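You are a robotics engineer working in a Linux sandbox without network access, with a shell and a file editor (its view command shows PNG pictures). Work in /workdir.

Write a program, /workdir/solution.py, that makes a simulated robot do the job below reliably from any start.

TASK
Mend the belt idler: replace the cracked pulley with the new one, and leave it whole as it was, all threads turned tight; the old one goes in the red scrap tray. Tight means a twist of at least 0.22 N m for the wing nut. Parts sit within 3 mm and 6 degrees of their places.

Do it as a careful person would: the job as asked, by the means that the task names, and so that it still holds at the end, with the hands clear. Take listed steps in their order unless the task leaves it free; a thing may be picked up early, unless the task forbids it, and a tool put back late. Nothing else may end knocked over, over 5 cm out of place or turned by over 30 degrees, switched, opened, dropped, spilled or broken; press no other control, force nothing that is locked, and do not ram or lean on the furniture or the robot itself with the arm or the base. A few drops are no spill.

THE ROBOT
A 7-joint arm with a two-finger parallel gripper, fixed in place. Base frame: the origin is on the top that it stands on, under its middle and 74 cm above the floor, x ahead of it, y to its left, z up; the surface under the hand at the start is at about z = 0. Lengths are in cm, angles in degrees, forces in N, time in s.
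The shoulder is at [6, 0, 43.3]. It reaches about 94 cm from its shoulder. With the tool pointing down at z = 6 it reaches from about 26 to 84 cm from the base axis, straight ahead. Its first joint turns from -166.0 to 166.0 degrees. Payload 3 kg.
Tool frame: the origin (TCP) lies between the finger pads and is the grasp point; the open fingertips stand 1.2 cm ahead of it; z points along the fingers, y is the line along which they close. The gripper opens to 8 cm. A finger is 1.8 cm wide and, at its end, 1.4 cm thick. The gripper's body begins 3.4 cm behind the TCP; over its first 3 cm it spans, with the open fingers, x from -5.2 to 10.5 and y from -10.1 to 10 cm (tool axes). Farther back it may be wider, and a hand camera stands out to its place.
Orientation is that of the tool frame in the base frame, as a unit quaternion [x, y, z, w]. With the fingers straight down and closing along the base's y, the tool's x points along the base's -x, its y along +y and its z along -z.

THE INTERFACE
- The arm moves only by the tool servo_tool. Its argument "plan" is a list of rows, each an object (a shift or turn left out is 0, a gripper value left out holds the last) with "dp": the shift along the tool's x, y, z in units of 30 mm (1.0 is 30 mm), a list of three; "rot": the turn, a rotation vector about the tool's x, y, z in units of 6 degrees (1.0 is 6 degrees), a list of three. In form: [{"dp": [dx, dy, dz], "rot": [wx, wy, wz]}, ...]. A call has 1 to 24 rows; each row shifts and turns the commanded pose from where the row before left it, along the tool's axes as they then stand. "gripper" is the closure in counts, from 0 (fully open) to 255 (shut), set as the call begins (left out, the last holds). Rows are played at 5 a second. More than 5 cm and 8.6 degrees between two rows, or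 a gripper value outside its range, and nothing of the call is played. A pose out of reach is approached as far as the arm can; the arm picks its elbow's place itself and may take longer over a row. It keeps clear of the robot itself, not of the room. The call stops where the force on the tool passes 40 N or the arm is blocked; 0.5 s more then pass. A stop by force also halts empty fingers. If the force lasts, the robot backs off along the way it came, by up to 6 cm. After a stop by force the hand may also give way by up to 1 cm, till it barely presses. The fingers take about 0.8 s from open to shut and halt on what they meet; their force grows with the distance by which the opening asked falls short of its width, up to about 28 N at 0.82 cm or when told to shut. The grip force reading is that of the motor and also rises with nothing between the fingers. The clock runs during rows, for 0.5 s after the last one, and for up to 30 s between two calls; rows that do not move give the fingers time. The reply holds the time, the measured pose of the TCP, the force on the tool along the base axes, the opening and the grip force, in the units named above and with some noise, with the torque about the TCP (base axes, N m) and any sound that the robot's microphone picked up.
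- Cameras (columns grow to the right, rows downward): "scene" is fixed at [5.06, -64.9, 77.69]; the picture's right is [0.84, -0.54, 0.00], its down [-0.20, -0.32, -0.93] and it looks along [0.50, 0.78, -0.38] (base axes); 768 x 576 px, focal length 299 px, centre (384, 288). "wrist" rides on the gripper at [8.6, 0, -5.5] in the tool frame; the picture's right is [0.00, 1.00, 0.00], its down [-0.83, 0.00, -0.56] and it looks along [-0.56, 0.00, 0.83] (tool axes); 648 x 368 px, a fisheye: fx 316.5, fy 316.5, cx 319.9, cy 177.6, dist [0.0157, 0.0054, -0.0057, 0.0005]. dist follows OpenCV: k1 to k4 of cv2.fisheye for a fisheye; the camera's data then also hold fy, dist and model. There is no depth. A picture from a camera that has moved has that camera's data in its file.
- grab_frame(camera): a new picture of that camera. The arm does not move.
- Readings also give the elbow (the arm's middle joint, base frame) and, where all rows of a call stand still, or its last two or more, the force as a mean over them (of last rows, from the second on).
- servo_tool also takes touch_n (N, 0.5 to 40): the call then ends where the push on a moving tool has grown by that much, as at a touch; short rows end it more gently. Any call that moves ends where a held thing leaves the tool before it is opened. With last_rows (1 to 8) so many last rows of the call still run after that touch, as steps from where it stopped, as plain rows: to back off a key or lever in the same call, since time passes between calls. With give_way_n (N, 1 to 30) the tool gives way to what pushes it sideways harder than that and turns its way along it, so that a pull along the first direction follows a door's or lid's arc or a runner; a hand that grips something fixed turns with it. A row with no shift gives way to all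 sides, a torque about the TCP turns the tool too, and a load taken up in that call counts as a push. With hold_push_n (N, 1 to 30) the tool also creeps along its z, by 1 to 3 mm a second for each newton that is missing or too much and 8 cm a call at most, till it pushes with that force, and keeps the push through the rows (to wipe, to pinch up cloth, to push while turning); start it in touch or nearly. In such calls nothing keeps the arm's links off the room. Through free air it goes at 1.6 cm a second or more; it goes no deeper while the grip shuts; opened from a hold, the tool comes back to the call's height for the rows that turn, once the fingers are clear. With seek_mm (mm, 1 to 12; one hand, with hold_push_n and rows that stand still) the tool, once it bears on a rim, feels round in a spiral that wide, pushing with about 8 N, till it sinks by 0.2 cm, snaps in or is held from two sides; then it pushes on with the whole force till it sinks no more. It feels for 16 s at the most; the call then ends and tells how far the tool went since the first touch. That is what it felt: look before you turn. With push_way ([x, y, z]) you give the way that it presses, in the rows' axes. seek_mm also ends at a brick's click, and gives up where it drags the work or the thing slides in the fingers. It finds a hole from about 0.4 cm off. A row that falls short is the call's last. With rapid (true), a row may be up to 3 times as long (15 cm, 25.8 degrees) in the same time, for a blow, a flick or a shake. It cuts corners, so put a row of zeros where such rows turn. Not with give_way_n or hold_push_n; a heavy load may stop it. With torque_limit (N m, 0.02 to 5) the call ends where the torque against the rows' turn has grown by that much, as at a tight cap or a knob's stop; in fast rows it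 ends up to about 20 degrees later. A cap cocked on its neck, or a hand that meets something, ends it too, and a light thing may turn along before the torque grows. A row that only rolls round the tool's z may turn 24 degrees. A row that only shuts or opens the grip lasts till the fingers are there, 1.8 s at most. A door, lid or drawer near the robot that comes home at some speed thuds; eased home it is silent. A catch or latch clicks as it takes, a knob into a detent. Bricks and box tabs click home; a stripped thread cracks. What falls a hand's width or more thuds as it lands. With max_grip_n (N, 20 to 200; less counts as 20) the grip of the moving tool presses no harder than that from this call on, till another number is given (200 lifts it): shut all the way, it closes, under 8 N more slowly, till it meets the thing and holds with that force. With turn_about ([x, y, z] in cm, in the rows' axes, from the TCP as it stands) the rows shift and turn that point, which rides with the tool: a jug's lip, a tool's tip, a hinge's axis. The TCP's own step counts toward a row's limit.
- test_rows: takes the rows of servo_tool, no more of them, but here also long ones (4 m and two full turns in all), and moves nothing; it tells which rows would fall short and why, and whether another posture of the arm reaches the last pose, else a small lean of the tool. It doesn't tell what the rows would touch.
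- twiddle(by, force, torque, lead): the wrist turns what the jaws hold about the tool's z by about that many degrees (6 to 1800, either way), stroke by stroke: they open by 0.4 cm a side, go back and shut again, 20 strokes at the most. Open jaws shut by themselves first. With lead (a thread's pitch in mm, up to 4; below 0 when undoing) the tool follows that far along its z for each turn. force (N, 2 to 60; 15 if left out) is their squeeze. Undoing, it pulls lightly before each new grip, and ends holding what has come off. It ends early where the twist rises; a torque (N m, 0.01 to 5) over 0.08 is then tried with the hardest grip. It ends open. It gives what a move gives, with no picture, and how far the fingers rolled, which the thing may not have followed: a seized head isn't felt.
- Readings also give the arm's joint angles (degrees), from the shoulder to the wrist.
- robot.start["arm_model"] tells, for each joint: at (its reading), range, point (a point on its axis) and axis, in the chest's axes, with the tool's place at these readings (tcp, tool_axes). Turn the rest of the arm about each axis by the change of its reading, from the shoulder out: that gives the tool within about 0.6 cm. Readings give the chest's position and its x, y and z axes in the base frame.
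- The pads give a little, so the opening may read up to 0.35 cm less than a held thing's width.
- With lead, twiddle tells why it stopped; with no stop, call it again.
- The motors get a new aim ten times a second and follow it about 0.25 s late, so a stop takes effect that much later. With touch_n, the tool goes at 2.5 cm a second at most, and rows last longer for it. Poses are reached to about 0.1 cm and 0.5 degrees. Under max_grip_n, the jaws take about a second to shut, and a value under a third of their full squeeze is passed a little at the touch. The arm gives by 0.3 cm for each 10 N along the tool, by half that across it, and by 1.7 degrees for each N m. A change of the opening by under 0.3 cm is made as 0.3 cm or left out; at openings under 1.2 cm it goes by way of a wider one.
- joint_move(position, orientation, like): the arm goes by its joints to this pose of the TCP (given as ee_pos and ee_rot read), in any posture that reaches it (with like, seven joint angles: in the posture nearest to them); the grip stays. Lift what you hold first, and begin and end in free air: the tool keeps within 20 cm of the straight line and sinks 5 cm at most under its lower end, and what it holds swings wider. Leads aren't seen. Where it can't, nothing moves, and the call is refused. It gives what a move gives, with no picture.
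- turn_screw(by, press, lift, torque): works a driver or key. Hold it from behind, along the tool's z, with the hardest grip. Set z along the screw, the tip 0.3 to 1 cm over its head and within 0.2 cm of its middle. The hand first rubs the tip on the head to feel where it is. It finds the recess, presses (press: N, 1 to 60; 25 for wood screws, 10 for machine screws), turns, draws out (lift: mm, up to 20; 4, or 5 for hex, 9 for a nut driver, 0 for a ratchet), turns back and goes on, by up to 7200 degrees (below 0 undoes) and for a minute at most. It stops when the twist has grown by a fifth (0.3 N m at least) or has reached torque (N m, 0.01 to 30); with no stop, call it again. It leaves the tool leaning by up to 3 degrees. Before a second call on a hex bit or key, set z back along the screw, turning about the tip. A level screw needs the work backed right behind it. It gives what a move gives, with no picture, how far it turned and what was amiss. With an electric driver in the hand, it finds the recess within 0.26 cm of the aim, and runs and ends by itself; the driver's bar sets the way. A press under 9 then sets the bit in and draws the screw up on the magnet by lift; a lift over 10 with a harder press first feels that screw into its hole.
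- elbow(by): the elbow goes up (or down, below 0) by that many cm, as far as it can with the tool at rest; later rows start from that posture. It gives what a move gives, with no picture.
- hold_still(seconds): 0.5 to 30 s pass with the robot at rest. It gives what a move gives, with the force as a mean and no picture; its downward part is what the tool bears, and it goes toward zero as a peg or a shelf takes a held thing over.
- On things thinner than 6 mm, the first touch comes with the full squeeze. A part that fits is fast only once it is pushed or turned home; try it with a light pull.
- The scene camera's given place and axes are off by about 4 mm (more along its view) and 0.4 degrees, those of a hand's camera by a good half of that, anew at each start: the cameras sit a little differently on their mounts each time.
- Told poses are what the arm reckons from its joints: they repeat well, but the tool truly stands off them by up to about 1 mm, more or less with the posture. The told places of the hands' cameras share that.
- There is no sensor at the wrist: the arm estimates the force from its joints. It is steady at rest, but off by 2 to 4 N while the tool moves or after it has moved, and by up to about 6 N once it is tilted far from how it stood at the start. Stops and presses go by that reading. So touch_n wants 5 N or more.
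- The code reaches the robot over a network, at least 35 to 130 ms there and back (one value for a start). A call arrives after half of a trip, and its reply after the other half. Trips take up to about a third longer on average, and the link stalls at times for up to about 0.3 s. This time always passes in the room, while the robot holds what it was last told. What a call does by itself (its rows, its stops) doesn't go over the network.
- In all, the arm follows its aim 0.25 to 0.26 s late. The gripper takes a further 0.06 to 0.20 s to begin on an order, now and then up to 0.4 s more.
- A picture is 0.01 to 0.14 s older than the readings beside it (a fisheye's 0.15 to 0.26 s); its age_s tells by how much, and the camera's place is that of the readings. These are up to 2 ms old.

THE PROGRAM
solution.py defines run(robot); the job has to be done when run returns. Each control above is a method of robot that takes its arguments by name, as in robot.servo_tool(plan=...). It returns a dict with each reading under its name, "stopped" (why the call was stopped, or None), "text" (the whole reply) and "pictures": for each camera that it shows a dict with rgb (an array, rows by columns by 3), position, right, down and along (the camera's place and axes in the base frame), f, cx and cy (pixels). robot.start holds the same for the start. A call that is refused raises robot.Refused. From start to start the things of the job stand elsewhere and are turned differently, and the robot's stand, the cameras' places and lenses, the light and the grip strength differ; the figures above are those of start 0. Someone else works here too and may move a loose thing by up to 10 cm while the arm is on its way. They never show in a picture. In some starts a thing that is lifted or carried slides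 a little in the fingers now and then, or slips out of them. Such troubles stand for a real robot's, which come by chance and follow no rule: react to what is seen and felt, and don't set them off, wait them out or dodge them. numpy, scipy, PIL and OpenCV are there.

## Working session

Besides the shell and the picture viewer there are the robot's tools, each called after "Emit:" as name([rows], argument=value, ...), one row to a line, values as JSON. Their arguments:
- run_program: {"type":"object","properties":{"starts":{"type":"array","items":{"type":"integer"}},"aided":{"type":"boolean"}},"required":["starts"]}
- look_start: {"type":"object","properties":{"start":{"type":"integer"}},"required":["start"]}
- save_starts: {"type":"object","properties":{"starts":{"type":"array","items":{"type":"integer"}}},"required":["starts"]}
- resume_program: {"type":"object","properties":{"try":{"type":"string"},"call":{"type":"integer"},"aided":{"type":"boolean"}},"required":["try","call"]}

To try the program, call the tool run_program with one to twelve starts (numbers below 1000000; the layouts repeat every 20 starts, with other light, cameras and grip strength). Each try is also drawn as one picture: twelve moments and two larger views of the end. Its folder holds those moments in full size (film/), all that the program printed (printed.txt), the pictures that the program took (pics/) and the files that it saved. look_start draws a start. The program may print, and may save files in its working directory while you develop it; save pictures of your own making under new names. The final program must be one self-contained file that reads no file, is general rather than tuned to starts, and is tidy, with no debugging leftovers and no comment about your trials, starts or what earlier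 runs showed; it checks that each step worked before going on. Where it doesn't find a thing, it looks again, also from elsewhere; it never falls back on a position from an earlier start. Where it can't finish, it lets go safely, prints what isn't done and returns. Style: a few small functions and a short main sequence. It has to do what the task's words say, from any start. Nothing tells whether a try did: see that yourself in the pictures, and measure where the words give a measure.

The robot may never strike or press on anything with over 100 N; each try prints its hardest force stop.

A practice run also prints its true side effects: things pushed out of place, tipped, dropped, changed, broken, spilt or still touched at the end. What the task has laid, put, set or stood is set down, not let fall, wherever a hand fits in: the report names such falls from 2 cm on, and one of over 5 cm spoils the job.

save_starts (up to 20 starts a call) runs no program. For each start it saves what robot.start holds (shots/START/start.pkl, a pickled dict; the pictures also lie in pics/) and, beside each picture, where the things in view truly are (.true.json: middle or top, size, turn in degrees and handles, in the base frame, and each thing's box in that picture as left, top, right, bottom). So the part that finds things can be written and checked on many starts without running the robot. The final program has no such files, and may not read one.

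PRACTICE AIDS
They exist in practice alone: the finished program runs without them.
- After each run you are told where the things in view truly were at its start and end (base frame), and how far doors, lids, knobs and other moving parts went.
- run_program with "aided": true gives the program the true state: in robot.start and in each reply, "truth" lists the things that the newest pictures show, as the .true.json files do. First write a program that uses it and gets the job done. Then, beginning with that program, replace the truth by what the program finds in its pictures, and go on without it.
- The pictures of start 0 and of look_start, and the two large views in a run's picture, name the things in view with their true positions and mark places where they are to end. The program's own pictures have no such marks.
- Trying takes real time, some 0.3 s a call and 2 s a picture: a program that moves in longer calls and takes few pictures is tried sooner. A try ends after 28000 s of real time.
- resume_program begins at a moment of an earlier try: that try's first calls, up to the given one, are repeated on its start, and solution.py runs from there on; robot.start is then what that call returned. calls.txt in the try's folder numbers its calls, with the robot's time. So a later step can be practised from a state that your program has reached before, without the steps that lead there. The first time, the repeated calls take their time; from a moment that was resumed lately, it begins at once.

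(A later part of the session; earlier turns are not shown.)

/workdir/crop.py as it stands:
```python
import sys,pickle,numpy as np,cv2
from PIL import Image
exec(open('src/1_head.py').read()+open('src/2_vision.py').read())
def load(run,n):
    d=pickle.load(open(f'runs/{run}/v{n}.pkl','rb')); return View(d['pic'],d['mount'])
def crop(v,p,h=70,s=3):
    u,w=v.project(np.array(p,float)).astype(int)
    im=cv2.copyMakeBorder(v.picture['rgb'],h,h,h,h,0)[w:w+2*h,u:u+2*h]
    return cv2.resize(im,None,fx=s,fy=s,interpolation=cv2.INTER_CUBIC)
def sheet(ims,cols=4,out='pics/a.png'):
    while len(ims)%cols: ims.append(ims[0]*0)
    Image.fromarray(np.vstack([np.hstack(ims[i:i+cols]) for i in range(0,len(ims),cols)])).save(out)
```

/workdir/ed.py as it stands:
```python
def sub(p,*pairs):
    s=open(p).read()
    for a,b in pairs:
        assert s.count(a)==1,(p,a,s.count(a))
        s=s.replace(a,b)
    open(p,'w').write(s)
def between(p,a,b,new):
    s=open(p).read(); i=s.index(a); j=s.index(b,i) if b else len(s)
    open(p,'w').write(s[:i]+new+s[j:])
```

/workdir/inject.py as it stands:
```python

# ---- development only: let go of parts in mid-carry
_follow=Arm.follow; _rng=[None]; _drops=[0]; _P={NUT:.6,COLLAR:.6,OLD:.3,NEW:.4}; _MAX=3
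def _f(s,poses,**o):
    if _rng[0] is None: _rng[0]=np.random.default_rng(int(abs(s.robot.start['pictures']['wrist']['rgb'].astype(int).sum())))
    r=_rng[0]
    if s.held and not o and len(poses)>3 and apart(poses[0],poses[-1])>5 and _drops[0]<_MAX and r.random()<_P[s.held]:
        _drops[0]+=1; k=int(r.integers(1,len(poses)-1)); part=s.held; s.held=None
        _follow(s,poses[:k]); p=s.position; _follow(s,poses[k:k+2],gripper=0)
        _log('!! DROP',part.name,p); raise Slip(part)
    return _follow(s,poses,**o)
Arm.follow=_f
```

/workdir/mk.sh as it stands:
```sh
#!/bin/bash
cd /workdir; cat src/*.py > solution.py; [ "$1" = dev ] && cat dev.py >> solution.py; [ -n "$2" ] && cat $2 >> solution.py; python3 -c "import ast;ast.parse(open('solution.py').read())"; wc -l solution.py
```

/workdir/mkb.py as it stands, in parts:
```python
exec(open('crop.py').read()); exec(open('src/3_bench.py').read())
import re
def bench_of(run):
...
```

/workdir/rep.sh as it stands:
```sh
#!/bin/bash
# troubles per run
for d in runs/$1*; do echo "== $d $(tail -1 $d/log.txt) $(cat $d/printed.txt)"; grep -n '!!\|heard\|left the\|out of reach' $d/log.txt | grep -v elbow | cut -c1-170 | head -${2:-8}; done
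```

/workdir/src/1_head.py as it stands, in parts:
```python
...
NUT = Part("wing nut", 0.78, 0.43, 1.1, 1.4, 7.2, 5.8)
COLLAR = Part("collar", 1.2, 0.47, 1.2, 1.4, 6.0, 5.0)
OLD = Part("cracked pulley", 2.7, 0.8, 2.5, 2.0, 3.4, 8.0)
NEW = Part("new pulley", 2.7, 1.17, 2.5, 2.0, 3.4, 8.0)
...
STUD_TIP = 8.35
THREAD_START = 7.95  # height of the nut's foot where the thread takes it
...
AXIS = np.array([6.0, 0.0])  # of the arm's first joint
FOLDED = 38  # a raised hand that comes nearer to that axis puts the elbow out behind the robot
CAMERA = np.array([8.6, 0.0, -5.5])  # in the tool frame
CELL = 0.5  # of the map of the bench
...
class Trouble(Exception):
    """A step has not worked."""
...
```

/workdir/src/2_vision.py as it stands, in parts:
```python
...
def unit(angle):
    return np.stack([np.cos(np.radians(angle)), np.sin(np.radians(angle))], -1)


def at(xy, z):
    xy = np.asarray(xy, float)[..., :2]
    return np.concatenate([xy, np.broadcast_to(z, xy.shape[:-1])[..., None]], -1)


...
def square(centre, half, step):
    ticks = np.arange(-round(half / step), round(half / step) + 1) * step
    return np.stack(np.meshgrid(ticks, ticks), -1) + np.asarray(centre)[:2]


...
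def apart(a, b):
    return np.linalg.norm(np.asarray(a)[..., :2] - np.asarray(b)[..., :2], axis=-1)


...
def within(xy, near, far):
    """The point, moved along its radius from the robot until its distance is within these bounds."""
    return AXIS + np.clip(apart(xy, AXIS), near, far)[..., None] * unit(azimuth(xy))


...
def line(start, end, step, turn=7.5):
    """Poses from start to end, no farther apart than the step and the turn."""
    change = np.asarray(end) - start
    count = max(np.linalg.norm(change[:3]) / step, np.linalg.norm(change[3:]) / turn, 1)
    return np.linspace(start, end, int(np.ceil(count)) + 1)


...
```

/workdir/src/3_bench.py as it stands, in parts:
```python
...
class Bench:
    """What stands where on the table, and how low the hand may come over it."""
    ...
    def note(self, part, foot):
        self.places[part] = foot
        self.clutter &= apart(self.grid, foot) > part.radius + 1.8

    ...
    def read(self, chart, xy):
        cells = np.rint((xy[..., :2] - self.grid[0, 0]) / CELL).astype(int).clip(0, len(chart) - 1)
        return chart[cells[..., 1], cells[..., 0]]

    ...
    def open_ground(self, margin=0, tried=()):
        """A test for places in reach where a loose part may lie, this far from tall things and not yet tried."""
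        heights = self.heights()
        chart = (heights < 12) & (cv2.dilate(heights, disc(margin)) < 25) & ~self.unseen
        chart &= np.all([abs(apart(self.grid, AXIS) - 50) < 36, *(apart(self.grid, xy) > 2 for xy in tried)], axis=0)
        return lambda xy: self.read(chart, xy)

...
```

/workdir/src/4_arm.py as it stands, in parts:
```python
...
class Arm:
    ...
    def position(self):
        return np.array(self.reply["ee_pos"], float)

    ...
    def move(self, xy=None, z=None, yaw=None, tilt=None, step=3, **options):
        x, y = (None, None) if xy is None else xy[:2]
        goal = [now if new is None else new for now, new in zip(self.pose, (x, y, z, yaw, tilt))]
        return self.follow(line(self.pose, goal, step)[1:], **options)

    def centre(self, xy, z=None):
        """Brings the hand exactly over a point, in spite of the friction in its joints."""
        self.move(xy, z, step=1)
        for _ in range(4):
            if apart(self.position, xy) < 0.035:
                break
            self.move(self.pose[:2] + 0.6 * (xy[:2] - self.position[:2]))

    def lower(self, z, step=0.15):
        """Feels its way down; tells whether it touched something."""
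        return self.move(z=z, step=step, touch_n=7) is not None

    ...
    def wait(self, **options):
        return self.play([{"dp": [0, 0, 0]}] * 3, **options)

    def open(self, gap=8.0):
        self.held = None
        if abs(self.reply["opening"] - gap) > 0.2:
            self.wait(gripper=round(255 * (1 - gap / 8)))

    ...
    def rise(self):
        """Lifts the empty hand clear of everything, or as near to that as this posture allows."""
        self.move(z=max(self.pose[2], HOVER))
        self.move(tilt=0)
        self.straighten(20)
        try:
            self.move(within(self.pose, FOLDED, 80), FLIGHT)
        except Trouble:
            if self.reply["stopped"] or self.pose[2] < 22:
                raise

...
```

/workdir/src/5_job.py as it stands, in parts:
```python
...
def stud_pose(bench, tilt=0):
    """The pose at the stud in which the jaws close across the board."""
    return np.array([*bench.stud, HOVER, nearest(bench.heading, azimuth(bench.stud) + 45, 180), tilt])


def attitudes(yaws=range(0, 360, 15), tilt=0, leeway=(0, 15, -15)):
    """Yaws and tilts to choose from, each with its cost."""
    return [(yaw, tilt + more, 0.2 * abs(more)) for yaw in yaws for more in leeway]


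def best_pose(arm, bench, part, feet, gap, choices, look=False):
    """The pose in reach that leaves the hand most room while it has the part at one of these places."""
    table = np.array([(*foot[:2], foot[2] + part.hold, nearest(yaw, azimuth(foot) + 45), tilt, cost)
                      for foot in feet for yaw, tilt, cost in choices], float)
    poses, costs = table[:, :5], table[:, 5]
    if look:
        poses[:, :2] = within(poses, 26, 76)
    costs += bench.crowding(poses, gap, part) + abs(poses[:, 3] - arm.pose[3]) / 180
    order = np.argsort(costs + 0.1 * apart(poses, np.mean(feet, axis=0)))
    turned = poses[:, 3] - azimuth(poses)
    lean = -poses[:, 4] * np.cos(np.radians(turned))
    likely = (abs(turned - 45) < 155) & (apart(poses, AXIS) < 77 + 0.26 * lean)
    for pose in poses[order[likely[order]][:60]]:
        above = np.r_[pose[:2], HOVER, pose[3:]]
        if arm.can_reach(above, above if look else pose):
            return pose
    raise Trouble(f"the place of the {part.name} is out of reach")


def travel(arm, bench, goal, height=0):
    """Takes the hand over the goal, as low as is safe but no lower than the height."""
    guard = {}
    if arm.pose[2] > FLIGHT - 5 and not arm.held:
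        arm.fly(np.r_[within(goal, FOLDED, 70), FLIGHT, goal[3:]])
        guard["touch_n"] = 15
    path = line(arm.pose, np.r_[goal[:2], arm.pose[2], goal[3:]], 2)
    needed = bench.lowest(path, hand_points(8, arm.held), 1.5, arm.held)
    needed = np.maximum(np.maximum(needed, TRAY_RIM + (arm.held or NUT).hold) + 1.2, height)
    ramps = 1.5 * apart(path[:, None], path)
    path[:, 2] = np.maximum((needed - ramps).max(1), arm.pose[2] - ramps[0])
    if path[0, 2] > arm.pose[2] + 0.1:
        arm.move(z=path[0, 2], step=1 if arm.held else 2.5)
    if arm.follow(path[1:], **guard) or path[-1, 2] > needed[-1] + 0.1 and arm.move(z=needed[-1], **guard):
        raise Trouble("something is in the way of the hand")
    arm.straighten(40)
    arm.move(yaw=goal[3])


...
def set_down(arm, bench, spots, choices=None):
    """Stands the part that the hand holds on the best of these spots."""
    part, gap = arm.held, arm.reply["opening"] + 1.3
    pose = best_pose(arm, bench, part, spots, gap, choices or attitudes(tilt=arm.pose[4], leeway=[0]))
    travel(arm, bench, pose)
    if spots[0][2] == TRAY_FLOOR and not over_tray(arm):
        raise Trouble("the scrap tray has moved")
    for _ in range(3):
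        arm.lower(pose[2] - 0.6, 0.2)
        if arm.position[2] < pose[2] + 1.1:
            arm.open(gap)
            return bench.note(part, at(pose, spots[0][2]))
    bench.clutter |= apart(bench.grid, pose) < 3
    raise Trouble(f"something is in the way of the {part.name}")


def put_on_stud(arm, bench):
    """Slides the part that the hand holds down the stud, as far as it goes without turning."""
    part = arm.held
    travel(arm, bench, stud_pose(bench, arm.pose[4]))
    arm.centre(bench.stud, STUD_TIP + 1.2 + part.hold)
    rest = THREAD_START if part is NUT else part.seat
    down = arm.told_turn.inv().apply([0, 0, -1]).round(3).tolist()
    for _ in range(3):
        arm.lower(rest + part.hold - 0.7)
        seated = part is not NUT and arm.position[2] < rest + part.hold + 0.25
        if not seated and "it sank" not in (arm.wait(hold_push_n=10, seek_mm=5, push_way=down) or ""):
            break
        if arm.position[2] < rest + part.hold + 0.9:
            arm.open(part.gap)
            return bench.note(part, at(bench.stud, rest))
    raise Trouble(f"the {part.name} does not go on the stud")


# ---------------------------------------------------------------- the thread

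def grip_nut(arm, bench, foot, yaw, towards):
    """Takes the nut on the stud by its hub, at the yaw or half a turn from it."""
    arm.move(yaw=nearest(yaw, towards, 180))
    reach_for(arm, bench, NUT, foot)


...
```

```bash
cd /workdir && python3 - <<'E'
from ed import *
p='src/5_job.py'
sub(p,('leeway=(0, 15, -15)):','leeway=(0, 15, -15, 30)):'),
('''    likely = (abs(turned - 45) < 155) & (apart(poses, AXIS) < 77 + 0.26 * lean)
    for pose in poses[order[likely[order]][:60]]:''','''    likely = (abs(turned - 45) < 155) & (apart(poses, AXIS) < 77 + 0.26 * lean)
    for pose in poses[order[likely[order]][:100]]:'''),
('poses[:, :2] = within(poses, 26, 76)','poses[:, :2] = within(poses, *EASY)'),
('''    path = line(arm.pose, np.r_[goal[:2], arm.pose[2], goal[3:]], 2)
''','''    stops = np.array([arm.pose, arm.pose, goal, goal])
    stops[1:3, :2], stops[:, 2] = within(stops[1:3], *EASY), arm.pose[2]
    path = np.vstack([arm.pose, *(line(start, end, 2)[1:] for start, end in zip(stops, stops[1:]))])
'''),
('''        if arm.position[2] < pose[2] + 1.1:
''','''        if arm.position[2] < pose[2] + 1.1 + 0.5 * part.radius * abs(unit(pose[4] - tilt)[1]):
'''),
('''    part, gap = arm.held, arm.reply["opening"] + 1.3
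    pose = best_pose(arm, bench, part, spots, gap, choices or attitudes(tilt=arm.pose[4], leeway=[0]))
''','''    part, gap, tilt = arm.held, arm.reply["opening"] + 1.3, arm.pose[4]
    pose = best_pose(arm, bench, part, spots, gap, choices or attitudes(tilt=tilt, leeway=[0]))
'''))
between(p,'def put_on_stud(','# ---------------------------------------------------------------- the thread','''def put_on_stud(arm, bench):
    """Slides the part that the hand holds down the stud, as far as it goes without turning."""
    part = arm.held
    if abs(arm.pose[4]) > 15:
        raise Trouble(f"the {part.name} needs a straighter grip")
    travel(arm, bench, stud_pose(bench, arm.pose[4]))
    arm.centre(bench.stud, STUD_TIP + 1.2 + part.hold)
    rest = THREAD_START if part is NUT else part.seat
    down = arm.told_turn.inv().apply([0, 0, -1]).round(3).tolist()

    def seated():
        return part is not NUT and arm.position[2] < rest + part.hold + 0.25

    for _ in range(3):
        arm.lower(rest + part.hold - 0.7)
        sank = not seated() and "it sank" in (arm.wait(hold_push_n=10, seek_mm=5, push_way=down) or "")
        if seated() or sank and arm.position[2] < rest + part.hold + 0.9:
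            arm.open(part.gap)
            return bench.note(part, at(bench.stud, rest))
        if not sank:
            break
    raise Trouble(f"the {part.name} does not go on the stud")


''')
sub('src/1_head.py',('FOLDED = 38 ','EASY = (26, 76)  # distances from that axis at which the upright hand can turn freely\nFOLDED = 38 '))
sub('src/4_arm.py',('        self.move(tilt=0)\n','        self.move(within(self.pose, *EASY), tilt=0)\n'))
sub('src/3_bench.py',('abs(apart(self.grid, AXIS) - 50) < 36','abs(apart(self.grid, AXIS) - 50) < 37'))
E
bash mk.sh dev; sed -n 88,101p runs/043_start109/log.txt | cut -c1-250; grep -n 'out of reach' runs/04[23]*/log.txt | grep -v elbow | cut -c1-300
```

```text
1099 solution.py
 . elbow {'by': 20} t 319.0 [8.07, 31.05, 12.57] F [1.8, -0.3, -0.2] T -0.17 op 6.62 j3 -42.3  ['out of reach, approached as far as the arm can: row 1']
 . elbow {'by': 20} t 319.9 [8.08, 31.05, 12.57] F [1.8, -0.2, -0.3] T -0.18 op 6.62 j3 -42.3  ['out of reach, approached as far as the arm can: row 1']
 . elbow {'by': 20} t 320.9 [8.08, 31.05, 12.57] F [1.8, -0.2, -0.2] T -0.19 op 6.62 j3 -42.3  ['out of reach, approached as far as the arm can: row 1']
 . elbow {'by': 20} t 321.8 [8.08, 31.05, 12.57] F [1.8, -0.2, -0.2] T -0.16 op 6.62 j3 -42.3  ['out of reach, approached as far as the arm can: row 1']
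 . servo {} t 323.5 [8.3, 34.52, 23.06] F [1.6, -0.9, -1.9] T -0.21 op 6.62 j3 -32.0  ['out of reach, approached as far as the arm can: row 5 (row 5']
 . joint {} t 327.9 [2.01, 42.21, 33.36] F [0.9, -0.3, -0.8] T -0.06 op 6.62 j3 6.8 [96.7, -9.0, 6.8, 144.4, -28.6, 55.0, -55.6] []
 = match_shape(v20,[7.5, 42.05, 42.1],3) -> (0.82,[7.1, 28.05],70)
> find(cracked pulley) #211
 = best_pose(cracked pulley,([7.97, 31.05, 0.4]),8.00,((0,0,0.00))) -> [7.97, 31.05, 2.4, 285.0, -15.0]
 . joint {} t 333.4 [8.41, 37.89, 33.0] F [1.3, 0.0, 1.2] T -0.16 op 6.62 j3 -19.8 [108.0, -13.3, -19.8, 146.5, -9.7, 60.9, -190.0] []
 = search(v21,cracked pulley,[7.97, 31.05, 0.4],14,0) -> (0.87,[8.2, 30.97, 0.0])
 = search(v21,cracked pulley,[7.97, 31.05, 0.4],14,1.80) -> (0.50,[8.0, 32.46, 1.8])
 = search(v21,cracked pulley,[8.2, 30.97, 0.0],2.50,0.40) -> (0.77,[8.12, 31.26, 0.4])
= find -> ([8.12, 31.26, 0.4],v21)
runs/043_start109/log.txt:92: . servo {} t 323.5 [8.3, 34.52, 23.06] F [1.6, -0.9, -1.9] T -0.21 op 6.62 j3 -32.0  ['out of reach, approached as far as the arm can: row 5 (row 5']
runs/043_start109/log.txt:123: !! best_pose Trouble the place of the new pulley is out of reach
runs/043_start109/log.txt:124: !! pick_up Trouble the place of the new pulley is out of reach
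runs/043_start109/log.txt:131: !! best_pose Trouble the place of the new pulley is out of reach
runs/043_start109/log.txt:132: !! pick_up Trouble the place of the new pulley is out of reach
runs/043_start109/log.txt:139: !! best_pose Trouble the place of the new pulley is out of reach
runs/043_start109/log.txt:140: !! pick_up Trouble the place of the new pulley is out of reach
runs/043_start109/log.txt:147: !! best_pose Trouble the place of the new pulley is out of reach
runs/043_start109/log.txt:148: !! pick_up Trouble the place of the new pulley is out of reach
runs/043_start109/log.txt:155: !! best_pose Trouble the place of the new pulley is out of reach
runs/043_start109/log.txt:156: !! pick_up Trouble the place of the new pulley is out of reach
runs/043_start109/log.txt:163: !! best_pose Trouble the place of the new pulley is out of reach
runs/043_start109/log.txt:164: !! pick_up Trouble the place of the new pulley is out of reach
runs/043_start109/log.txt:171: !! best_pose Trouble the place of the new pulley is out of reach
runs/043_start109/log.txt:172: !! pick_up Trouble the place of the new pulley is out of reach
runs/043_start109/log.txt:179: !! best_pose Trouble the place of the new pulley is out of reach
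runs/043_start109/log.txt:180: !! pick_up Trouble the place of the new pulley is out of reach
runs/043_start109/log.txt:187: !! best_pose Trouble the place of the new pulley is out of reach
runs/043_start109/log.txt:188: !! pick_up Trouble the place of the new pulley is out of reach
runs/043_start109/log.txt:195: !! best_pose Trouble the place of the new pulley is out of reach
runs/043_start109/log.txt:196: !! pick_up Trouble the place of the new pulley is out of reach
runs/043_start109/log.txt:203: !! best_pose Trouble the place of the new pulley is out of reach
runs/043_start109/log.txt:204: !! pick_up Trouble the place of the new pulley is out of reach
```

Emit:
run_program(starts=[109,129,136,132,133,122])

```text
start 109: the program ran to its end; ended at 705 s after 433 calls; force stops 0; side effects: none; picture: runs/047_start109/film.png
truly, at the start (base frame, cm): new pulley middle [51.2, 62.1, 1.3], turned -63.0 degrees; spacer collar middle [27.9, 33.6, 6.6], turned -135.0 degrees; wing nut middle [27.9, 33.6, 8.4], turned -135.0 degrees; cracked pulley middle [27.9, 33.6, 4.7], turned -135.0 degrees; red scrap tray top [7.0, 27.9, 0.4], turned -109.0 degrees; leaflet middle [49.0, 12.1, 13.3], turned -132.0 degrees; scrap tray middle [7.0, 27.9, 1.8], turned -109.0 degrees; ribbon reel middle [19.1, 70.0, 0.9], turned -144.0 degrees
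truly, at the end (base frame, cm): new pulley middle [27.9, 33.6, 4.7], turned 102.0 degrees; spacer collar middle [28.0, 33.7, 6.6], turned 172.0 degrees; wing nut middle [27.9, 33.6, 8.4], turned -177.0 degrees; cracked pulley middle [8.1, 30.1, 1.7], turned 105.0 degrees; red scrap tray top [7.0, 27.9, 0.4], turned -109.0 degrees; scrap tray middle [7.0, 27.9, 1.8], turned -109.0 degrees

start 129: the program ran to its end; ended at 683 s after 447 calls; force stops 0; side effects: none; picture: runs/047_start129/film.png
truly, at the start (base frame, cm): new pulley middle [51.2, 62.1, 1.3], turned -63.0 degrees; spacer collar middle [27.9, 33.6, 6.6], turned -135.0 degrees; wing nut middle [27.9, 33.6, 8.4], turned -135.0 degrees; cracked pulley middle [27.9, 33.6, 4.7], turned -135.0 degrees; red scrap tray top [7.0, 27.9, 0.4], turned -109.0 degrees; scrap tray middle [7.0, 27.9, 1.8], turned -109.0 degrees; ribbon reel middle [19.1, 70.0, 0.9], turned -144.0 degrees
truly, at the end (base frame, cm): new pulley middle [27.9, 33.6, 4.7], turned -138.0 degrees; spacer collar middle [28.0, 33.6, 6.6], turned 119.0 degrees; wing nut middle [27.9, 33.6, 8.4], turned 9.0 degrees; cracked pulley middle [8.2, 30.5, 1.7], turned 105.0 degrees; red scrap tray top [7.0, 27.9, 0.4], turned -109.0 degrees; scrap tray middle [7.0, 27.9, 1.8], turned -109.0 degrees

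start 136: the program ran to its end; ended at 674 s after 426 calls; force stops 0; side effects: none; picture: runs/047_start136/film.png
truly, at the start (base frame, cm): new pulley middle [28.7, -2.9, 1.3], turned 19.0 degrees; spacer collar middle [54.8, -18.0, 6.6], turned -45.0 degrees; wing nut middle [54.8, -18.0, 8.4], turned -45.0 degrees; cracked pulley middle [54.8, -18.0, 4.7], turned -45.0 degrees; red scrap tray top [68.8, -33.9, 0.4], turned -65.0 degrees; scrap tray middle [68.8, -33.9, 1.8], turned -65.0 degrees; leaflet middle [69.8, 4.2, 13.3], turned -24.0 degrees; ribbon reel middle [18.4, -26.9, 0.9], turned -54.0 degrees
truly, at the end (base frame, cm): new pulley middle [54.8, -18.0, 4.7], turned -71.0 degrees; spacer collar middle [54.8, -18.1, 6.6], turned -47.0 degrees; wing nut middle [54.8, -18.0, 8.4], turned -88.0 degrees; cracked pulley middle [69.0, -34.1, 1.7], turned -15.0 degrees; red scrap tray top [68.8, -33.9, 0.4], turned -65.0 degrees; scrap tray middle [68.8, -33.9, 1.8], turned -65.0 degrees; leaflet middle [69.8, 4.2, 13.3], turned -24.0 degrees

start 132: the program ran to its end; ended at 671 s after 418 calls; force stops 0; side effects: none; picture: runs/047_start132/film.png
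truly, at the start (base frame, cm): new pulley middle [49.1, -2.3, 1.3], turned -1.0 degrees; spacer collar middle [56.5, 16.0, 6.6], turned 0.0 degrees; wing nut middle [56.5, 16.0, 8.4], turned 0.0 degrees; cracked pulley middle [56.5, 16.0, 4.7], turned 0.0 degrees; red scrap tray top [84.6, 7.3, 0.4], turned -22.0 degrees; leaflet middle [48.5, 36.6, 13.3], turned -1.0 degrees
truly, at the end (base frame, cm): new pulley middle [56.5, 16.0, 4.7], turned -106.0 degrees; spacer collar middle [56.6, 16.0, 6.6], turned 8.0 degrees; wing nut middle [56.5, 16.0, 8.4], turned -179.0 degrees; cracked pulley middle [83.9, 7.2, 1.7], turned 46.0 degrees; red scrap tray top [84.6, 7.3, 0.4], turned -22.0 degrees; scrap tray middle [84.6, 7.3, 1.8], turned -22.0 degrees

start 133: the program ran to its end; ended at 657 s after 420 calls; force stops 0; side effects: none; picture: runs/047_start133/film.png
truly, at the start (base frame, cm): new pulley middle [57.2, 10.1, 1.3], turned 137.0 degrees; spacer collar middle [56.5, 26.0, 6.6], turned 0.0 degrees; wing nut middle [56.5, 26.0, 8.4], turned 0.0 degrees; cracked pulley middle [56.5, 26.0, 4.7], turned 0.0 degrees; red scrap tray top [85.3, 19.8, 0.4], turned -27.0 degrees; leaflet middle [53.7, 62.6, 13.3], turned -5.0 degrees
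truly, at the end (base frame, cm): new pulley middle [56.5, 26.0, 4.7], turned -13.0 degrees; spacer collar middle [56.5, 26.0, 6.6], turned -120.0 degrees; wing nut middle [56.5, 26.0, 8.4], turned -36.0 degrees; cracked pulley middle [84.0, 19.7, 1.7], turned 30.0 degrees; red scrap tray top [85.3, 19.8, 0.4], turned -27.0 degrees; scrap tray middle [85.3, 19.8, 1.8], turned -27.0 degrees

start 122: the program ran to its end; ended at 655 s after 413 calls; force stops 0; side effects: none; picture: runs/047_start122/film.png
truly, at the start (base frame, cm): new pulley middle [27.3, -14.5, 1.3], turned 133.0 degrees; spacer collar middle [51.3, -14.5, 6.6], turned -45.0 degrees; wing nut middle [51.3, -14.5, 8.4], turned -45.0 degrees; cracked pulley middle [51.3, -14.5, 4.7], turned -45.0 degrees; red scrap tray top [71.8, -38.4, 0.4], turned -29.0 degrees
truly, at the end (base frame, cm): new pulley middle [51.3, -14.5, 4.7], turned 59.0 degrees; spacer collar middle [51.3, -14.6, 6.6], turned -46.0 degrees; wing nut middle [51.3, -14.5, 8.4], turned 148.0 degrees; cracked pulley middle [71.5, -38.4, 1.7], turned 30.0 degrees; red scrap tray top [71.8, -38.4, 0.4], turned -29.0 degrees; scrap tray middle [71.8, -38.4, 1.8], turned -29.0 degrees
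```

```bash
cd /workdir && bash rep.sh 047 6; sed -n '/find(new pulley)/,/find(collar)/p' runs/047_start109/log.txt | cut -c1-200 | head -50
```

```text
== runs/047_start109 END 704.6 [-0.05  0.04 -0.18  0.02  0.02  0.03] 
120: !! pick_up Trouble the collar has moved
== runs/047_start122 END 654.9 [-0.12 -0.   -0.16 -0.02 -0.02  0.01] 
== runs/047_start129 END 683.3 [ 0.1  -0.28  0.34  0.01  0.25  0.16] 
== runs/047_start132 END 670.8 [ 0.2   0.08  0.19 -0.06  0.07  0.01] 
== runs/047_start133 END 657.5 [-0.07  0.05  0.26 -0.1  -0.02 -0.01] 
== runs/047_start136 END 673.9 [ 0.25 -0.1   0.39 -0.07  0.21  0.09] 
> find(new pulley) #213
 = best_pose(new pulley,([51.44, 61.86, 0.0]),8.00,((0,0,0.00))) -> [50.99, 61.25, 2.0, 240.0, 0.0]
 = search(v22,new pulley,[51.44, 61.86, 0.0],14,0) -> (0.94,[51.19, 62.12, 0.0])
 = search(v22,new pulley,[51.44, 61.86, 0.0],14,1.80) -> (0.47,[51.66, 62.87, 1.8])
= find -> ([51.19, 62.12, 0.0],v22)
> pick_up(new pulley,[51.19, 62.12, 0.0],v22) #219
 = best_pose(new pulley,([51.19, 62.12, 0.0]),8.00,((0,0,0.00))) -> [51.19, 62.12, 2.0, 240.0, 0.0]
 = search(v23,new pulley,[51.19, 62.12, 0.0],1.50,0.00) -> (0.96,[51.19, 62.16, 0.0])
 . servo {'gripper': 255} t 374.5 [51.19, 62.14, 2.06] F [1.3, -2.3, 1.5] T -0.12 op 5.29 j3 -3.1  []
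> put_on_stud() #234
 . servo {'touch_n': 7} t 397.7 [27.89, 33.56, 5.53] F [0.2, -0.8, 2.7] T -0.07 op 5.29 j3 -22.8  ['stopped in row 19: the force on the tool changed by as much ']
> find(new pulley) #246
 = spot_on_stud(v24,new pulley) -> [27.89, 33.58, 3.4]
= find -> ([27.89, 33.58, 3.4],v24)
> find(collar) #251
```

```bash
cd /workdir && cat mkb.py | head -30; cat > mkres2.py <<'E'
exec(open('mkb.py').read())
import zlib,base64,sys
r=sys.argv[1]
b,_=bench_of(r); d=dict(b.__dict__); d.pop('grid'); d['fixtures']=d['fixtures'].astype(np.float16); d['places']={k.name:v.tolist() for k,v in b.places.items()}
d={k:(v.tolist() if isinstance(v,np.ndarray) else (v[0].tolist(),v[1]) if k=='tray' else v) for k,v in d.items()}
blob=base64.b64encode(zlib.compress(pickle.dumps(d),9)).decode()
open('resume2.py','w').write('''
import zlib,base64
d=_pk.loads(zlib.decompress(base64.b64decode("%s")))
def survey(arm):
    b=Bench.__new__(Bench)
    for k,v in d.items(): setattr(b,k,np.array(v) if k in('stud','unseen','clutter','fixtures','mount') else v)
    b.tray=(np.array(d['tray'][0]),d['tray'][1]); b.grid=square(b.stud,75,CELL); arm.mount=b.mount
    b.places={q:np.array(d['places'][q.name]) for q in (NUT,COLLAR,OLD,NEW)}
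    %s
    return b
STEPS=STEPS[%s]
'''%(blob,sys.argv[2],sys.argv[3]))
E
python3 mkres2.py 043_start109 "b.note(NUT,np.array([22,44.7,0.])); b.note(COLLAR,np.array([13.5,41.6,0.])); b.note(OLD,np.array([8.2,31.2,.4]))" 3:4 && bash mk.sh dev resume2.py
```

```text
exec(open('crop.py').read()); exec(open('src/3_bench.py').read())
import re
def bench_of(run):
    t=open(f'runs/{run}/log.txt').read()
    stud=np.array(eval(re.search(r'= measure_stud -> (.*)',t).group(1)))
    m=re.findall(r'match_shape\(v(\d+),.*,1.[58]0\) -> \(.*,(\d+)\)',t)[-1]; n=int(m[0]); heading=int(m[1])
    mount=pickle.load(open(f'runs/{run}/v{n+11}.pkl','rb'))['mount']
    views=[load(run,n+k).remount(mount) for k in range(1,5)]
    b=Bench(views,stud,heading)
    s,c,h=max((match_shape(v,v.position,3,redness,tray_shape,range(0,180,5)) for v in views),key=lambda f:f[0]); b.note_tray(c,h)
    s,f=max((search(v,NEW,stud,55,0,b.open_ground()) for v in views),key=lambda f:f[0]); b.note(NEW,f)
    b.mount=mount
    return b,views
def show(b,half=40,s=6):
    h=b.heights(); n=len(h)//2; k=int(half/CELL)
    im=cv2.applyColorMap((np.sqrt(h/27)*255).astype(np.uint8),cv2.COLORMAP_TURBO)[n-k:n+k,n-k:n+k,::-1][::-1]
    return cv2.resize(im,None,fx=s/2,fy=s/2,interpolation=0)
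def ortho(v,b,half=40,s=6):
    g=square(b.stud,half,2*CELL/s)[:-1,:-1]
    return sample(v.picture['rgb'].astype(np.float32),v.project(at(g,0))).astype(np.uint8)[::-1]
1110 solution.py
```

Emit:
resume_program(try="043_start109", call=231, aided=true)

```text
start 109: the program ran to its end; ended at 456 s after 70 calls; force stops 0; side effects: none; picture: runs/048_start109/film.png
truly, at the start (base frame, cm): new pulley middle [51.2, 62.1, 1.3], turned -63.0 degrees; spacer collar middle [27.9, 33.6, 6.6], turned -135.0 degrees; wing nut middle [27.9, 33.6, 8.4], turned -135.0 degrees; cracked pulley middle [27.9, 33.6, 4.7], turned -135.0 degrees; red scrap tray top [7.0, 27.9, 0.4], turned -109.0 degrees; leaflet middle [49.0, 12.1, 13.3], turned -132.0 degrees; scrap tray middle [7.0, 27.9, 1.8], turned -109.0 degrees; ribbon reel middle [19.1, 70.0, 0.9], turned -144.0 degrees
truly, at the end (base frame, cm): new pulley middle [27.9, 33.6, 4.7], turned 104.0 degrees; spacer collar middle [13.5, 41.6, 0.6], turned -120.0 degrees; wing nut middle [22.0, 44.7, 1.2], turned 67.0 degrees; cracked pulley middle [8.2, 31.2, 1.7], turned 75.0 degrees; red scrap tray top [7.0, 27.9, 0.4], turned -109.0 degrees; scrap tray middle [7.0, 27.9, 1.8], turned -109.0 degrees; leaflet middle [49.0, 12.1, 13.3], turned -132.0 degrees; ribbon reel middle [19.1, 70.0, 0.9], turned -144.0 degrees
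```

```bash
cd /workdir && cut -c1-200 runs/048*/log.txt | head -50
```

```text
> find(new pulley) #0
 = best_pose(new pulley,([51.3, 61.64, 0.0]),8.00,((0,0,0.00))) -> [51.01, 61.24, 2.0, 240.0, 0.0]
 = search(v1,new pulley,[51.3, 61.64, 0.0],14,0) -> (0.63,[53.0, 67.69, 0.0])
 = search(v1,new pulley,[51.3, 61.64, 0.0],14,1.80) -> (0.28,[39.9, 52.48, 1.8])
= find -> ([53.0, 67.69, 0.0],v1)
> pick_up(new pulley,[53.0, 67.69, 0.0],v1) #6
 = best_pose(new pulley,([53.0, 67.69, 0.0]),8.00,((0,0,0.00))) -> [53.0, 67.69, 2.0, 240.0, 30.0]
 = search(v2,new pulley,[53.0, 67.69, 0.0],1.50,0.00) -> (0.90,[52.99, 67.83, 0.0])
 . servo {'gripper': 255} t 384.4 [52.97, 67.8, 1.97] F [1.4, -0.8, 1.1] T -0.1 op 5.29 j3 3.8  []
> put_on_stud() #21
 !! put_on_stud Trouble the new pulley needs a straighter grip
> set_down(arr) #21
 = best_pose(new pulley,arr,6.59,((0,30.00,0.00))) -> [26.9, 51.58, 2.0, 195.0, 30.0]
 . servo {'touch_n': 7} t 397.8 [26.9, 51.65, 1.99] F [1.1, -1.2, 0.2] T 0.0 op 5.32 j3 -31.1  ['stopped in row 3: the force on the tool changed by as much a']
> find(new pulley) #28
 = best_pose(new pulley,([26.9, 51.58, 0.0]),8.00,((0,0,0.00))) -> [26.9, 51.58, 2.0, 195.0, 0.0]
 = search(v3,new pulley,[26.9, 51.58, 0.0],14,0) -> (0.94,[26.88, 51.64, 0.0])
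 = search(v3,new pulley,[26.9, 51.58, 0.0],14,1.80) -> (0.42,[27.82, 51.89, 1.8])
= find -> ([26.88, 51.64, 0.0],v3)
> pick_up(new pulley,[26.88, 51.64, 0.0],v3) #35
 = best_pose(new pulley,([26.88, 51.64, 0.0]),8.00,((0,0,0.00))) -> [26.88, 51.64, 2.0, 195.0, 0.0]
 = search(v4,new pulley,[26.88, 51.64, 0.0],1.50,0.00) -> (0.92,[26.9, 51.66, 0.0])
 . servo {'gripper': 255} t 426.2 [26.86, 51.62, 2.01] F [1.1, 0.2, 0.5] T -0.11 op 5.29 j3 -18.8  []
> put_on_stud() #53
 . elbow {'by': 20} t 434.7 [27.91, 33.5, 11.53] F [1.0, -0.4, -2.5] T -0.12 op 5.29 j3 -10.6  ['out of reach, approached as far as the arm can: row 1']
 . servo {'touch_n': 7} t 448.6 [27.92, 33.62, 5.42] F [2.8, -0.3, 0.5] T -0.06 op 5.29 j3 0.0  ['stopped in row 19: the force on the tool changed by as much ']
> find(new pulley) #64
 = spot_on_stud(v5,new pulley) -> [27.9, 33.58, 3.4]
= find -> ([27.9, 33.58, 3.4],v5)
END 456.3 [-0.06  0.04 -0.16  0.02  0.02  0.03]
```

```bash
cd /workdir && rm -rf src_v3 && cp -r src src_v3 && bash mk.sh dev inject.py
```

```text
1111 solution.py
```

Emit:
run_program(starts=[140,141,144,147,148,150,152,155,156,159], aided=true)

```text
start 140: the program ran to its end; ended at 654 s after 440 calls; force stops 0; side effects: none; picture: runs/049_start140/film.png
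truly, at the start (base frame, cm): new pulley middle [32.0, 9.5, 1.3], turned -173.0 degrees; spacer collar middle [56.5, 21.0, 6.6], turned 0.0 degrees; wing nut middle [56.5, 21.0, 8.4], turned 0.0 degrees; cracked pulley middle [56.5, 21.0, 4.7], turned 0.0 degrees; red scrap tray top [76.4, 12.1, 0.4], turned -24.0 degrees; ribbon reel middle [37.0, -11.0, 0.9], turned -9.0 degrees
truly, at the end (base frame, cm): new pulley middle [54.9, 9.6, 2.1], turned -168.0 degrees; spacer collar middle [68.5, 28.5, 0.6], turned -15.0 degrees; wing nut middle [54.0, 8.0, 1.2], turned -111.0 degrees; cracked pulley middle [76.7, 12.1, 1.7], turned 73.0 degrees; red scrap tray top [76.6, 12.0, 0.4], turned -24.0 degrees; leaflet middle [48.1, 53.8, 13.3], turned -5.0 degrees; oil can middle [2.0, 62.0, 7.9], turned 12.0 degrees
Stopped: the new pulley is not to be seen. Not done: fit the new pulley; fit the collar; fit and tighten the wing nut; check that the cracked pulley is still in the tray.

start 141: the program ran to its end; ended at 603 s after 413 calls; force stops 0; side effects: none; picture: runs/049_start141/film.png
truly, at the start (base frame, cm): new pulley middle [6.2, 35.8, 1.3], turned -36.0 degrees; spacer collar middle [21.6, 51.3, 6.6], turned 45.0 degrees; wing nut middle [21.6, 51.3, 8.4], turned 45.0 degrees; cracked pulley middle [21.6, 51.3, 4.7], turned 45.0 degrees; red scrap tray top [43.2, 56.2, 0.4], turned 85.0 degrees; ribbon reel middle [30.4, 14.8, 0.9], turned 36.0 degrees
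truly, at the end (base frame, cm): new pulley middle [15.9, 44.7, 4.4], turned -151.0 degrees; spacer collar middle [28.1, 63.3, 0.6], turned 15.0 degrees; wing nut middle [27.5, 40.8, 1.2], turned -68.0 degrees; cracked pulley middle [43.4, 56.3, 1.7], turned 53.0 degrees; red scrap tray top [43.2, 56.2, 0.4], turned 85.0 degrees; leaflet middle [1.8, 69.8, 13.3], turned 54.0 degrees; scrap tray middle [43.2, 56.2, 1.8], turned 85.0 degrees
Stopped: the new pulley is not to be seen. Not done: fit the new pulley; fit the collar; fit and tighten the wing nut; check that the cracked pulley is still in the tray.

start 144: the program ran to its end; ended at 402 s after 278 calls; force stops 1, the hardest at 47 N; side effects: none; picture: runs/049_start144/film.png
truly, at the start (base frame, cm): new pulley middle [46.3, 16.3, 1.3], turned -78.0 degrees; spacer collar middle [51.5, 26.0, 6.6], turned 0.0 degrees; wing nut middle [51.5, 26.0, 8.4], turned 0.0 degrees; cracked pulley middle [51.5, 26.0, 4.7], turned 0.0 degrees; red scrap tray top [81.6, 21.5, 0.4], turned 11.0 degrees; leaflet middle [43.0, 46.4, 13.3], turned 19.0 degrees
truly, at the end (base frame, cm): new pulley middle [46.3, 16.3, 1.3], turned -78.0 degrees; spacer collar middle [51.5, 26.0, 6.6], turned 0.0 degrees; wing nut middle [51.5, 26.0, 9.1], turned 121.0 degrees; cracked pulley middle [51.5, 26.0, 4.7], turned 0.0 degrees; red scrap tray top [81.6, 21.5, 0.4], turned 11.0 degrees; oil can middle [-3.0, 67.0, 7.9], turned 12.0 degrees; leaflet middle [43.0, 46.4, 13.3], turned 19.0 degrees
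Stopped: the collar is not to be seen. Not done: take off the collar; put the cracked pulley in the scrap tray; fit the new pulley; fit the collar; fit and tighten the wing nut; check that the cracked pulley is still in the tray.

start 147: the program ran to its end; ended at 621 s after 427 calls; force stops 0; side effects: none; picture: runs/049_start147/film.png
truly, at the start (base frame, cm): new pulley middle [62.0, 29.3, 1.3], turned -2.0 degrees; spacer collar middle [49.1, 12.4, 6.6], turned -135.0 degrees; wing nut middle [49.1, 12.4, 8.4], turned -135.0 degrees; cracked pulley middle [49.1, 12.4, 4.7], turned -135.0 degrees; red scrap tray top [40.4, -3.9, 0.4], turned -141.0 degrees; scrap tray middle [40.4, -3.9, 1.8], turned -141.0 degrees; leaflet middle [68.2, -20.5, 13.3], turned -127.0 degrees
truly, at the end (base frame, cm): new pulley middle [49.2, 12.4, 4.7], turned -17.0 degrees; spacer collar middle [47.3, 25.0, 1.2], turned -126.0 degrees; wing nut middle [47.0, 15.7, 3.0], turned -112.0 degrees; cracked pulley middle [40.7, -4.2, 1.7], turned -90.0 degrees; red scrap tray top [40.4, -3.9, 0.4], turned -141.0 degrees; ribbon reel middle [40.3, 48.8, 0.9], turned -144.0 degrees
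Stopped: the collar is not to be seen. Not done: fit the collar; fit and tighten the wing nut; check that the cracked pulley is still in the tray.

start 148: the program ran to its end; ended at 506 s after 354 calls; force stops 0; side effects: none; picture: runs/049_start148/film.png
truly, at the start (base frame, cm): new pulley middle [27.6, 29.3, 1.3], turned 176.0 degrees; spacer collar middle [56.5, 26.0, 6.6], turned 0.0 degrees; wing nut middle [56.5, 26.0, 8.4], turned 0.0 degrees; cracked pulley middle [56.5, 26.0, 4.7], turned 0.0 degrees; red scrap tray top [74.0, 20.8, 0.4], turned -8.0 degrees
truly, at the end (base frame, cm): new pulley middle [27.6, 29.3, 1.3], turned 176.0 degrees; spacer collar middle [56.5, 26.0, 6.6], turned 0.0 degrees; wing nut middle [55.0, 19.1, 1.2], turned -180.0 degrees; cracked pulley middle [56.6, 26.0, 4.7], turned 0.0 degrees; red scrap tray top [74.0, 20.8, 0.4], turned -8.0 degrees; scrap tray middle [74.0, 20.8, 1.8], turned -8.0 degrees; ribbon reel middle [37.0, -6.0, 0.9], turned -9.0 degrees; leaflet middle [61.4, 58.2, 13.3], turned -17.0 degrees
Stopped: the robot refused a move (row 1 steps farther than a row can; nothing moved). Not done: take off the wing nut; take off the collar; put the cracked pulley in the scrap tray; fit the new pulley; fit the collar; fit and tighten the wing nut; check that the cracked pulley is still in the tray.

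start 150: the program ran to its end; ended at 719 s after 484 calls; force stops 0; side effects: none; picture: runs/049_start150/film.png
truly, at the start (base frame, cm): new pulley middle [27.1, 19.7, 1.3], turned 153.0 degrees; spacer collar middle [51.5, 21.0, 6.6], turned 0.0 degrees; wing nut middle [51.5, 21.0, 8.4], turned 0.0 degrees; cracked pulley middle [51.5, 21.0, 4.7], turned 0.0 degrees; red scrap tray top [80.9, 20.0, 0.4], turned -19.0 degrees; ribbon reel middle [32.0, -11.0, 0.9], turned -9.0 degrees
truly, at the end (base frame, cm): new pulley middle [51.6, 21.0, 4.7], turned -12.0 degrees; spacer collar middle [51.6, 21.0, 6.6], turned -22.0 degrees; wing nut middle [51.5, 21.0, 8.4], turned -29.0 degrees; cracked pulley middle [79.6, 20.0, 1.7], turned -75.0 degrees; red scrap tray top [80.9, 20.0, 0.4], turned -19.0 degrees; scrap tray middle [80.9, 20.0, 1.8], turned -19.0 degrees; leaflet middle [54.7, 47.4, 13.3], turned 4.0 degrees

start 152: the program ran to its end; ended at 630 s after 419 calls; force stops 0; side effects: none; picture: runs/049_start152/film.png
truly, at the start (base frame, cm): new pulley middle [49.1, -2.3, 1.3], turned -1.0 degrees; spacer collar middle [56.5, 16.0, 6.6], turned 0.0 degrees; wing nut middle [56.5, 16.0, 8.4], turned 0.0 degrees; cracked pulley middle [56.5, 16.0, 4.7], turned 0.0 degrees; red scrap tray top [84.6, 7.3, 0.4], turned -22.0 degrees; leaflet middle [48.5, 36.6, 13.3], turned -1.0 degrees; ribbon reel middle [37.0, -16.0, 0.9], turned -9.0 degrees
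truly, at the end (base frame, cm): new pulley middle [56.6, 16.0, 4.7], turned -63.0 degrees; wing nut middle [56.5, 16.0, 8.4], turned 7.0 degrees; cracked pulley middle [84.2, 7.5, 1.7], turned 60.0 degrees; red scrap tray top [84.6, 7.3, 0.4], turned -22.0 degrees; scrap tray middle [84.6, 7.3, 1.8], turned -22.0 degrees

start 155: the program ran to its end; ended at 712 s after 467 calls; force stops 0; side effects: none; picture: runs/049_start155/film.png
truly, at the start (base frame, cm): new pulley middle [57.7, 30.4, 1.3], turned -73.0 degrees; spacer collar middle [56.5, 21.0, 6.6], turned 0.0 degrees; wing nut middle [56.5, 21.0, 8.4], turned 0.0 degrees; cracked pulley middle [56.5, 21.0, 4.7], turned 0.0 degrees; red scrap tray top [78.5, 14.0, 0.4], turned 1.0 degrees; ribbon reel middle [37.0, -11.0, 0.9], turned -9.0 degrees; leaflet middle [51.5, 48.2, 13.3], turned 7.0 degrees
truly, at the end (base frame, cm): new pulley middle [65.8, 25.6, 2.2], turned 98.0 degrees; spacer collar middle [63.5, 9.5, 0.6], turned 78.0 degrees; wing nut middle [54.0, 8.9, 1.2], turned 112.0 degrees; cracked pulley middle [78.3, 14.4, 1.7], turned -51.0 degrees; red scrap tray top [78.5, 14.0, 0.4], turned 1.0 degrees; oil can middle [2.0, 62.0, 7.9], turned 12.0 degrees; leaflet middle [51.5, 48.2, 13.3], turned 7.0 degrees
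Stopped: the new pulley is not to be seen. Not done: fit the new pulley; fit the collar; fit and tighten the wing nut; check that the cracked pulley is still in the tray.

start 156: the program ran to its end; ended at 965 s after 683 calls; force stops 0; side effects: none; picture: runs/049_start156/film.png
truly, at the start (base frame, cm): new pulley middle [28.7, -2.9, 1.3], turned 19.0 degrees; spacer collar middle [54.8, -18.0, 6.6], turned -45.0 degrees; wing nut middle [54.8, -18.0, 8.4], turned -45.0 degrees; cracked pulley middle [54.8, -18.0, 4.7], turned -45.0 degrees; red scrap tray top [68.8, -33.9, 0.4], turned -65.0 degrees; leaflet middle [69.8, 4.2, 13.3], turned -24.0 degrees
truly, at the end (base frame, cm): new pulley middle [54.8, -18.0, 4.7], turned 105.0 degrees; spacer collar middle [54.8, -18.1, 6.6], turned 21.0 degrees; wing nut middle [54.8, -18.0, 8.4], turned 104.0 degrees; cracked pulley middle [68.7, -34.2, 1.7], turned -15.0 degrees; red scrap tray top [68.8, -33.9, 0.4], turned -65.0 degrees; scrap tray middle [68.8, -33.9, 1.8], turned -65.0 degrees; leaflet middle [69.8, 4.2, 13.3], turned -24.0 degrees

start 159: the program ran to its end; ended at 678 s after 439 calls; force stops 0; side effects: none; picture: runs/049_start159/film.png
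truly, at the start (base frame, cm): new pulley middle [27.1, 66.1, 1.3], turned 53.0 degrees; spacer collar middle [26.0, 43.5, 6.6], turned -90.0 degrees; wing nut middle [26.0, 43.5, 8.4], turned -90.0 degrees; cracked pulley middle [26.0, 43.5, 4.7], turned -90.0 degrees; red scrap tray top [26.8, 23.4, 0.4], turned -78.0 degrees; leaflet middle [57.0, 35.5, 13.3], turned -101.0 degrees; scrap tray middle [26.8, 23.4, 1.8], turned -78.0 degrees
truly, at the end (base frame, cm): new pulley middle [26.0, 43.5, 4.7], turned 22.0 degrees; spacer collar middle [26.0, 43.5, 6.6], turned -18.0 degrees; wing nut middle [26.0, 43.5, 8.4], turned -125.0 degrees; cracked pulley middle [26.9, 21.8, 1.7], turned 113.0 degrees; red scrap tray top [26.9, 22.0, 0.4], turned -77.0 degrees; scrap tray middle [26.9, 22.0, 1.8], turned -77.0 degrees; leaflet middle [57.0, 35.5, 13.3], turned -101.0 degrees
```

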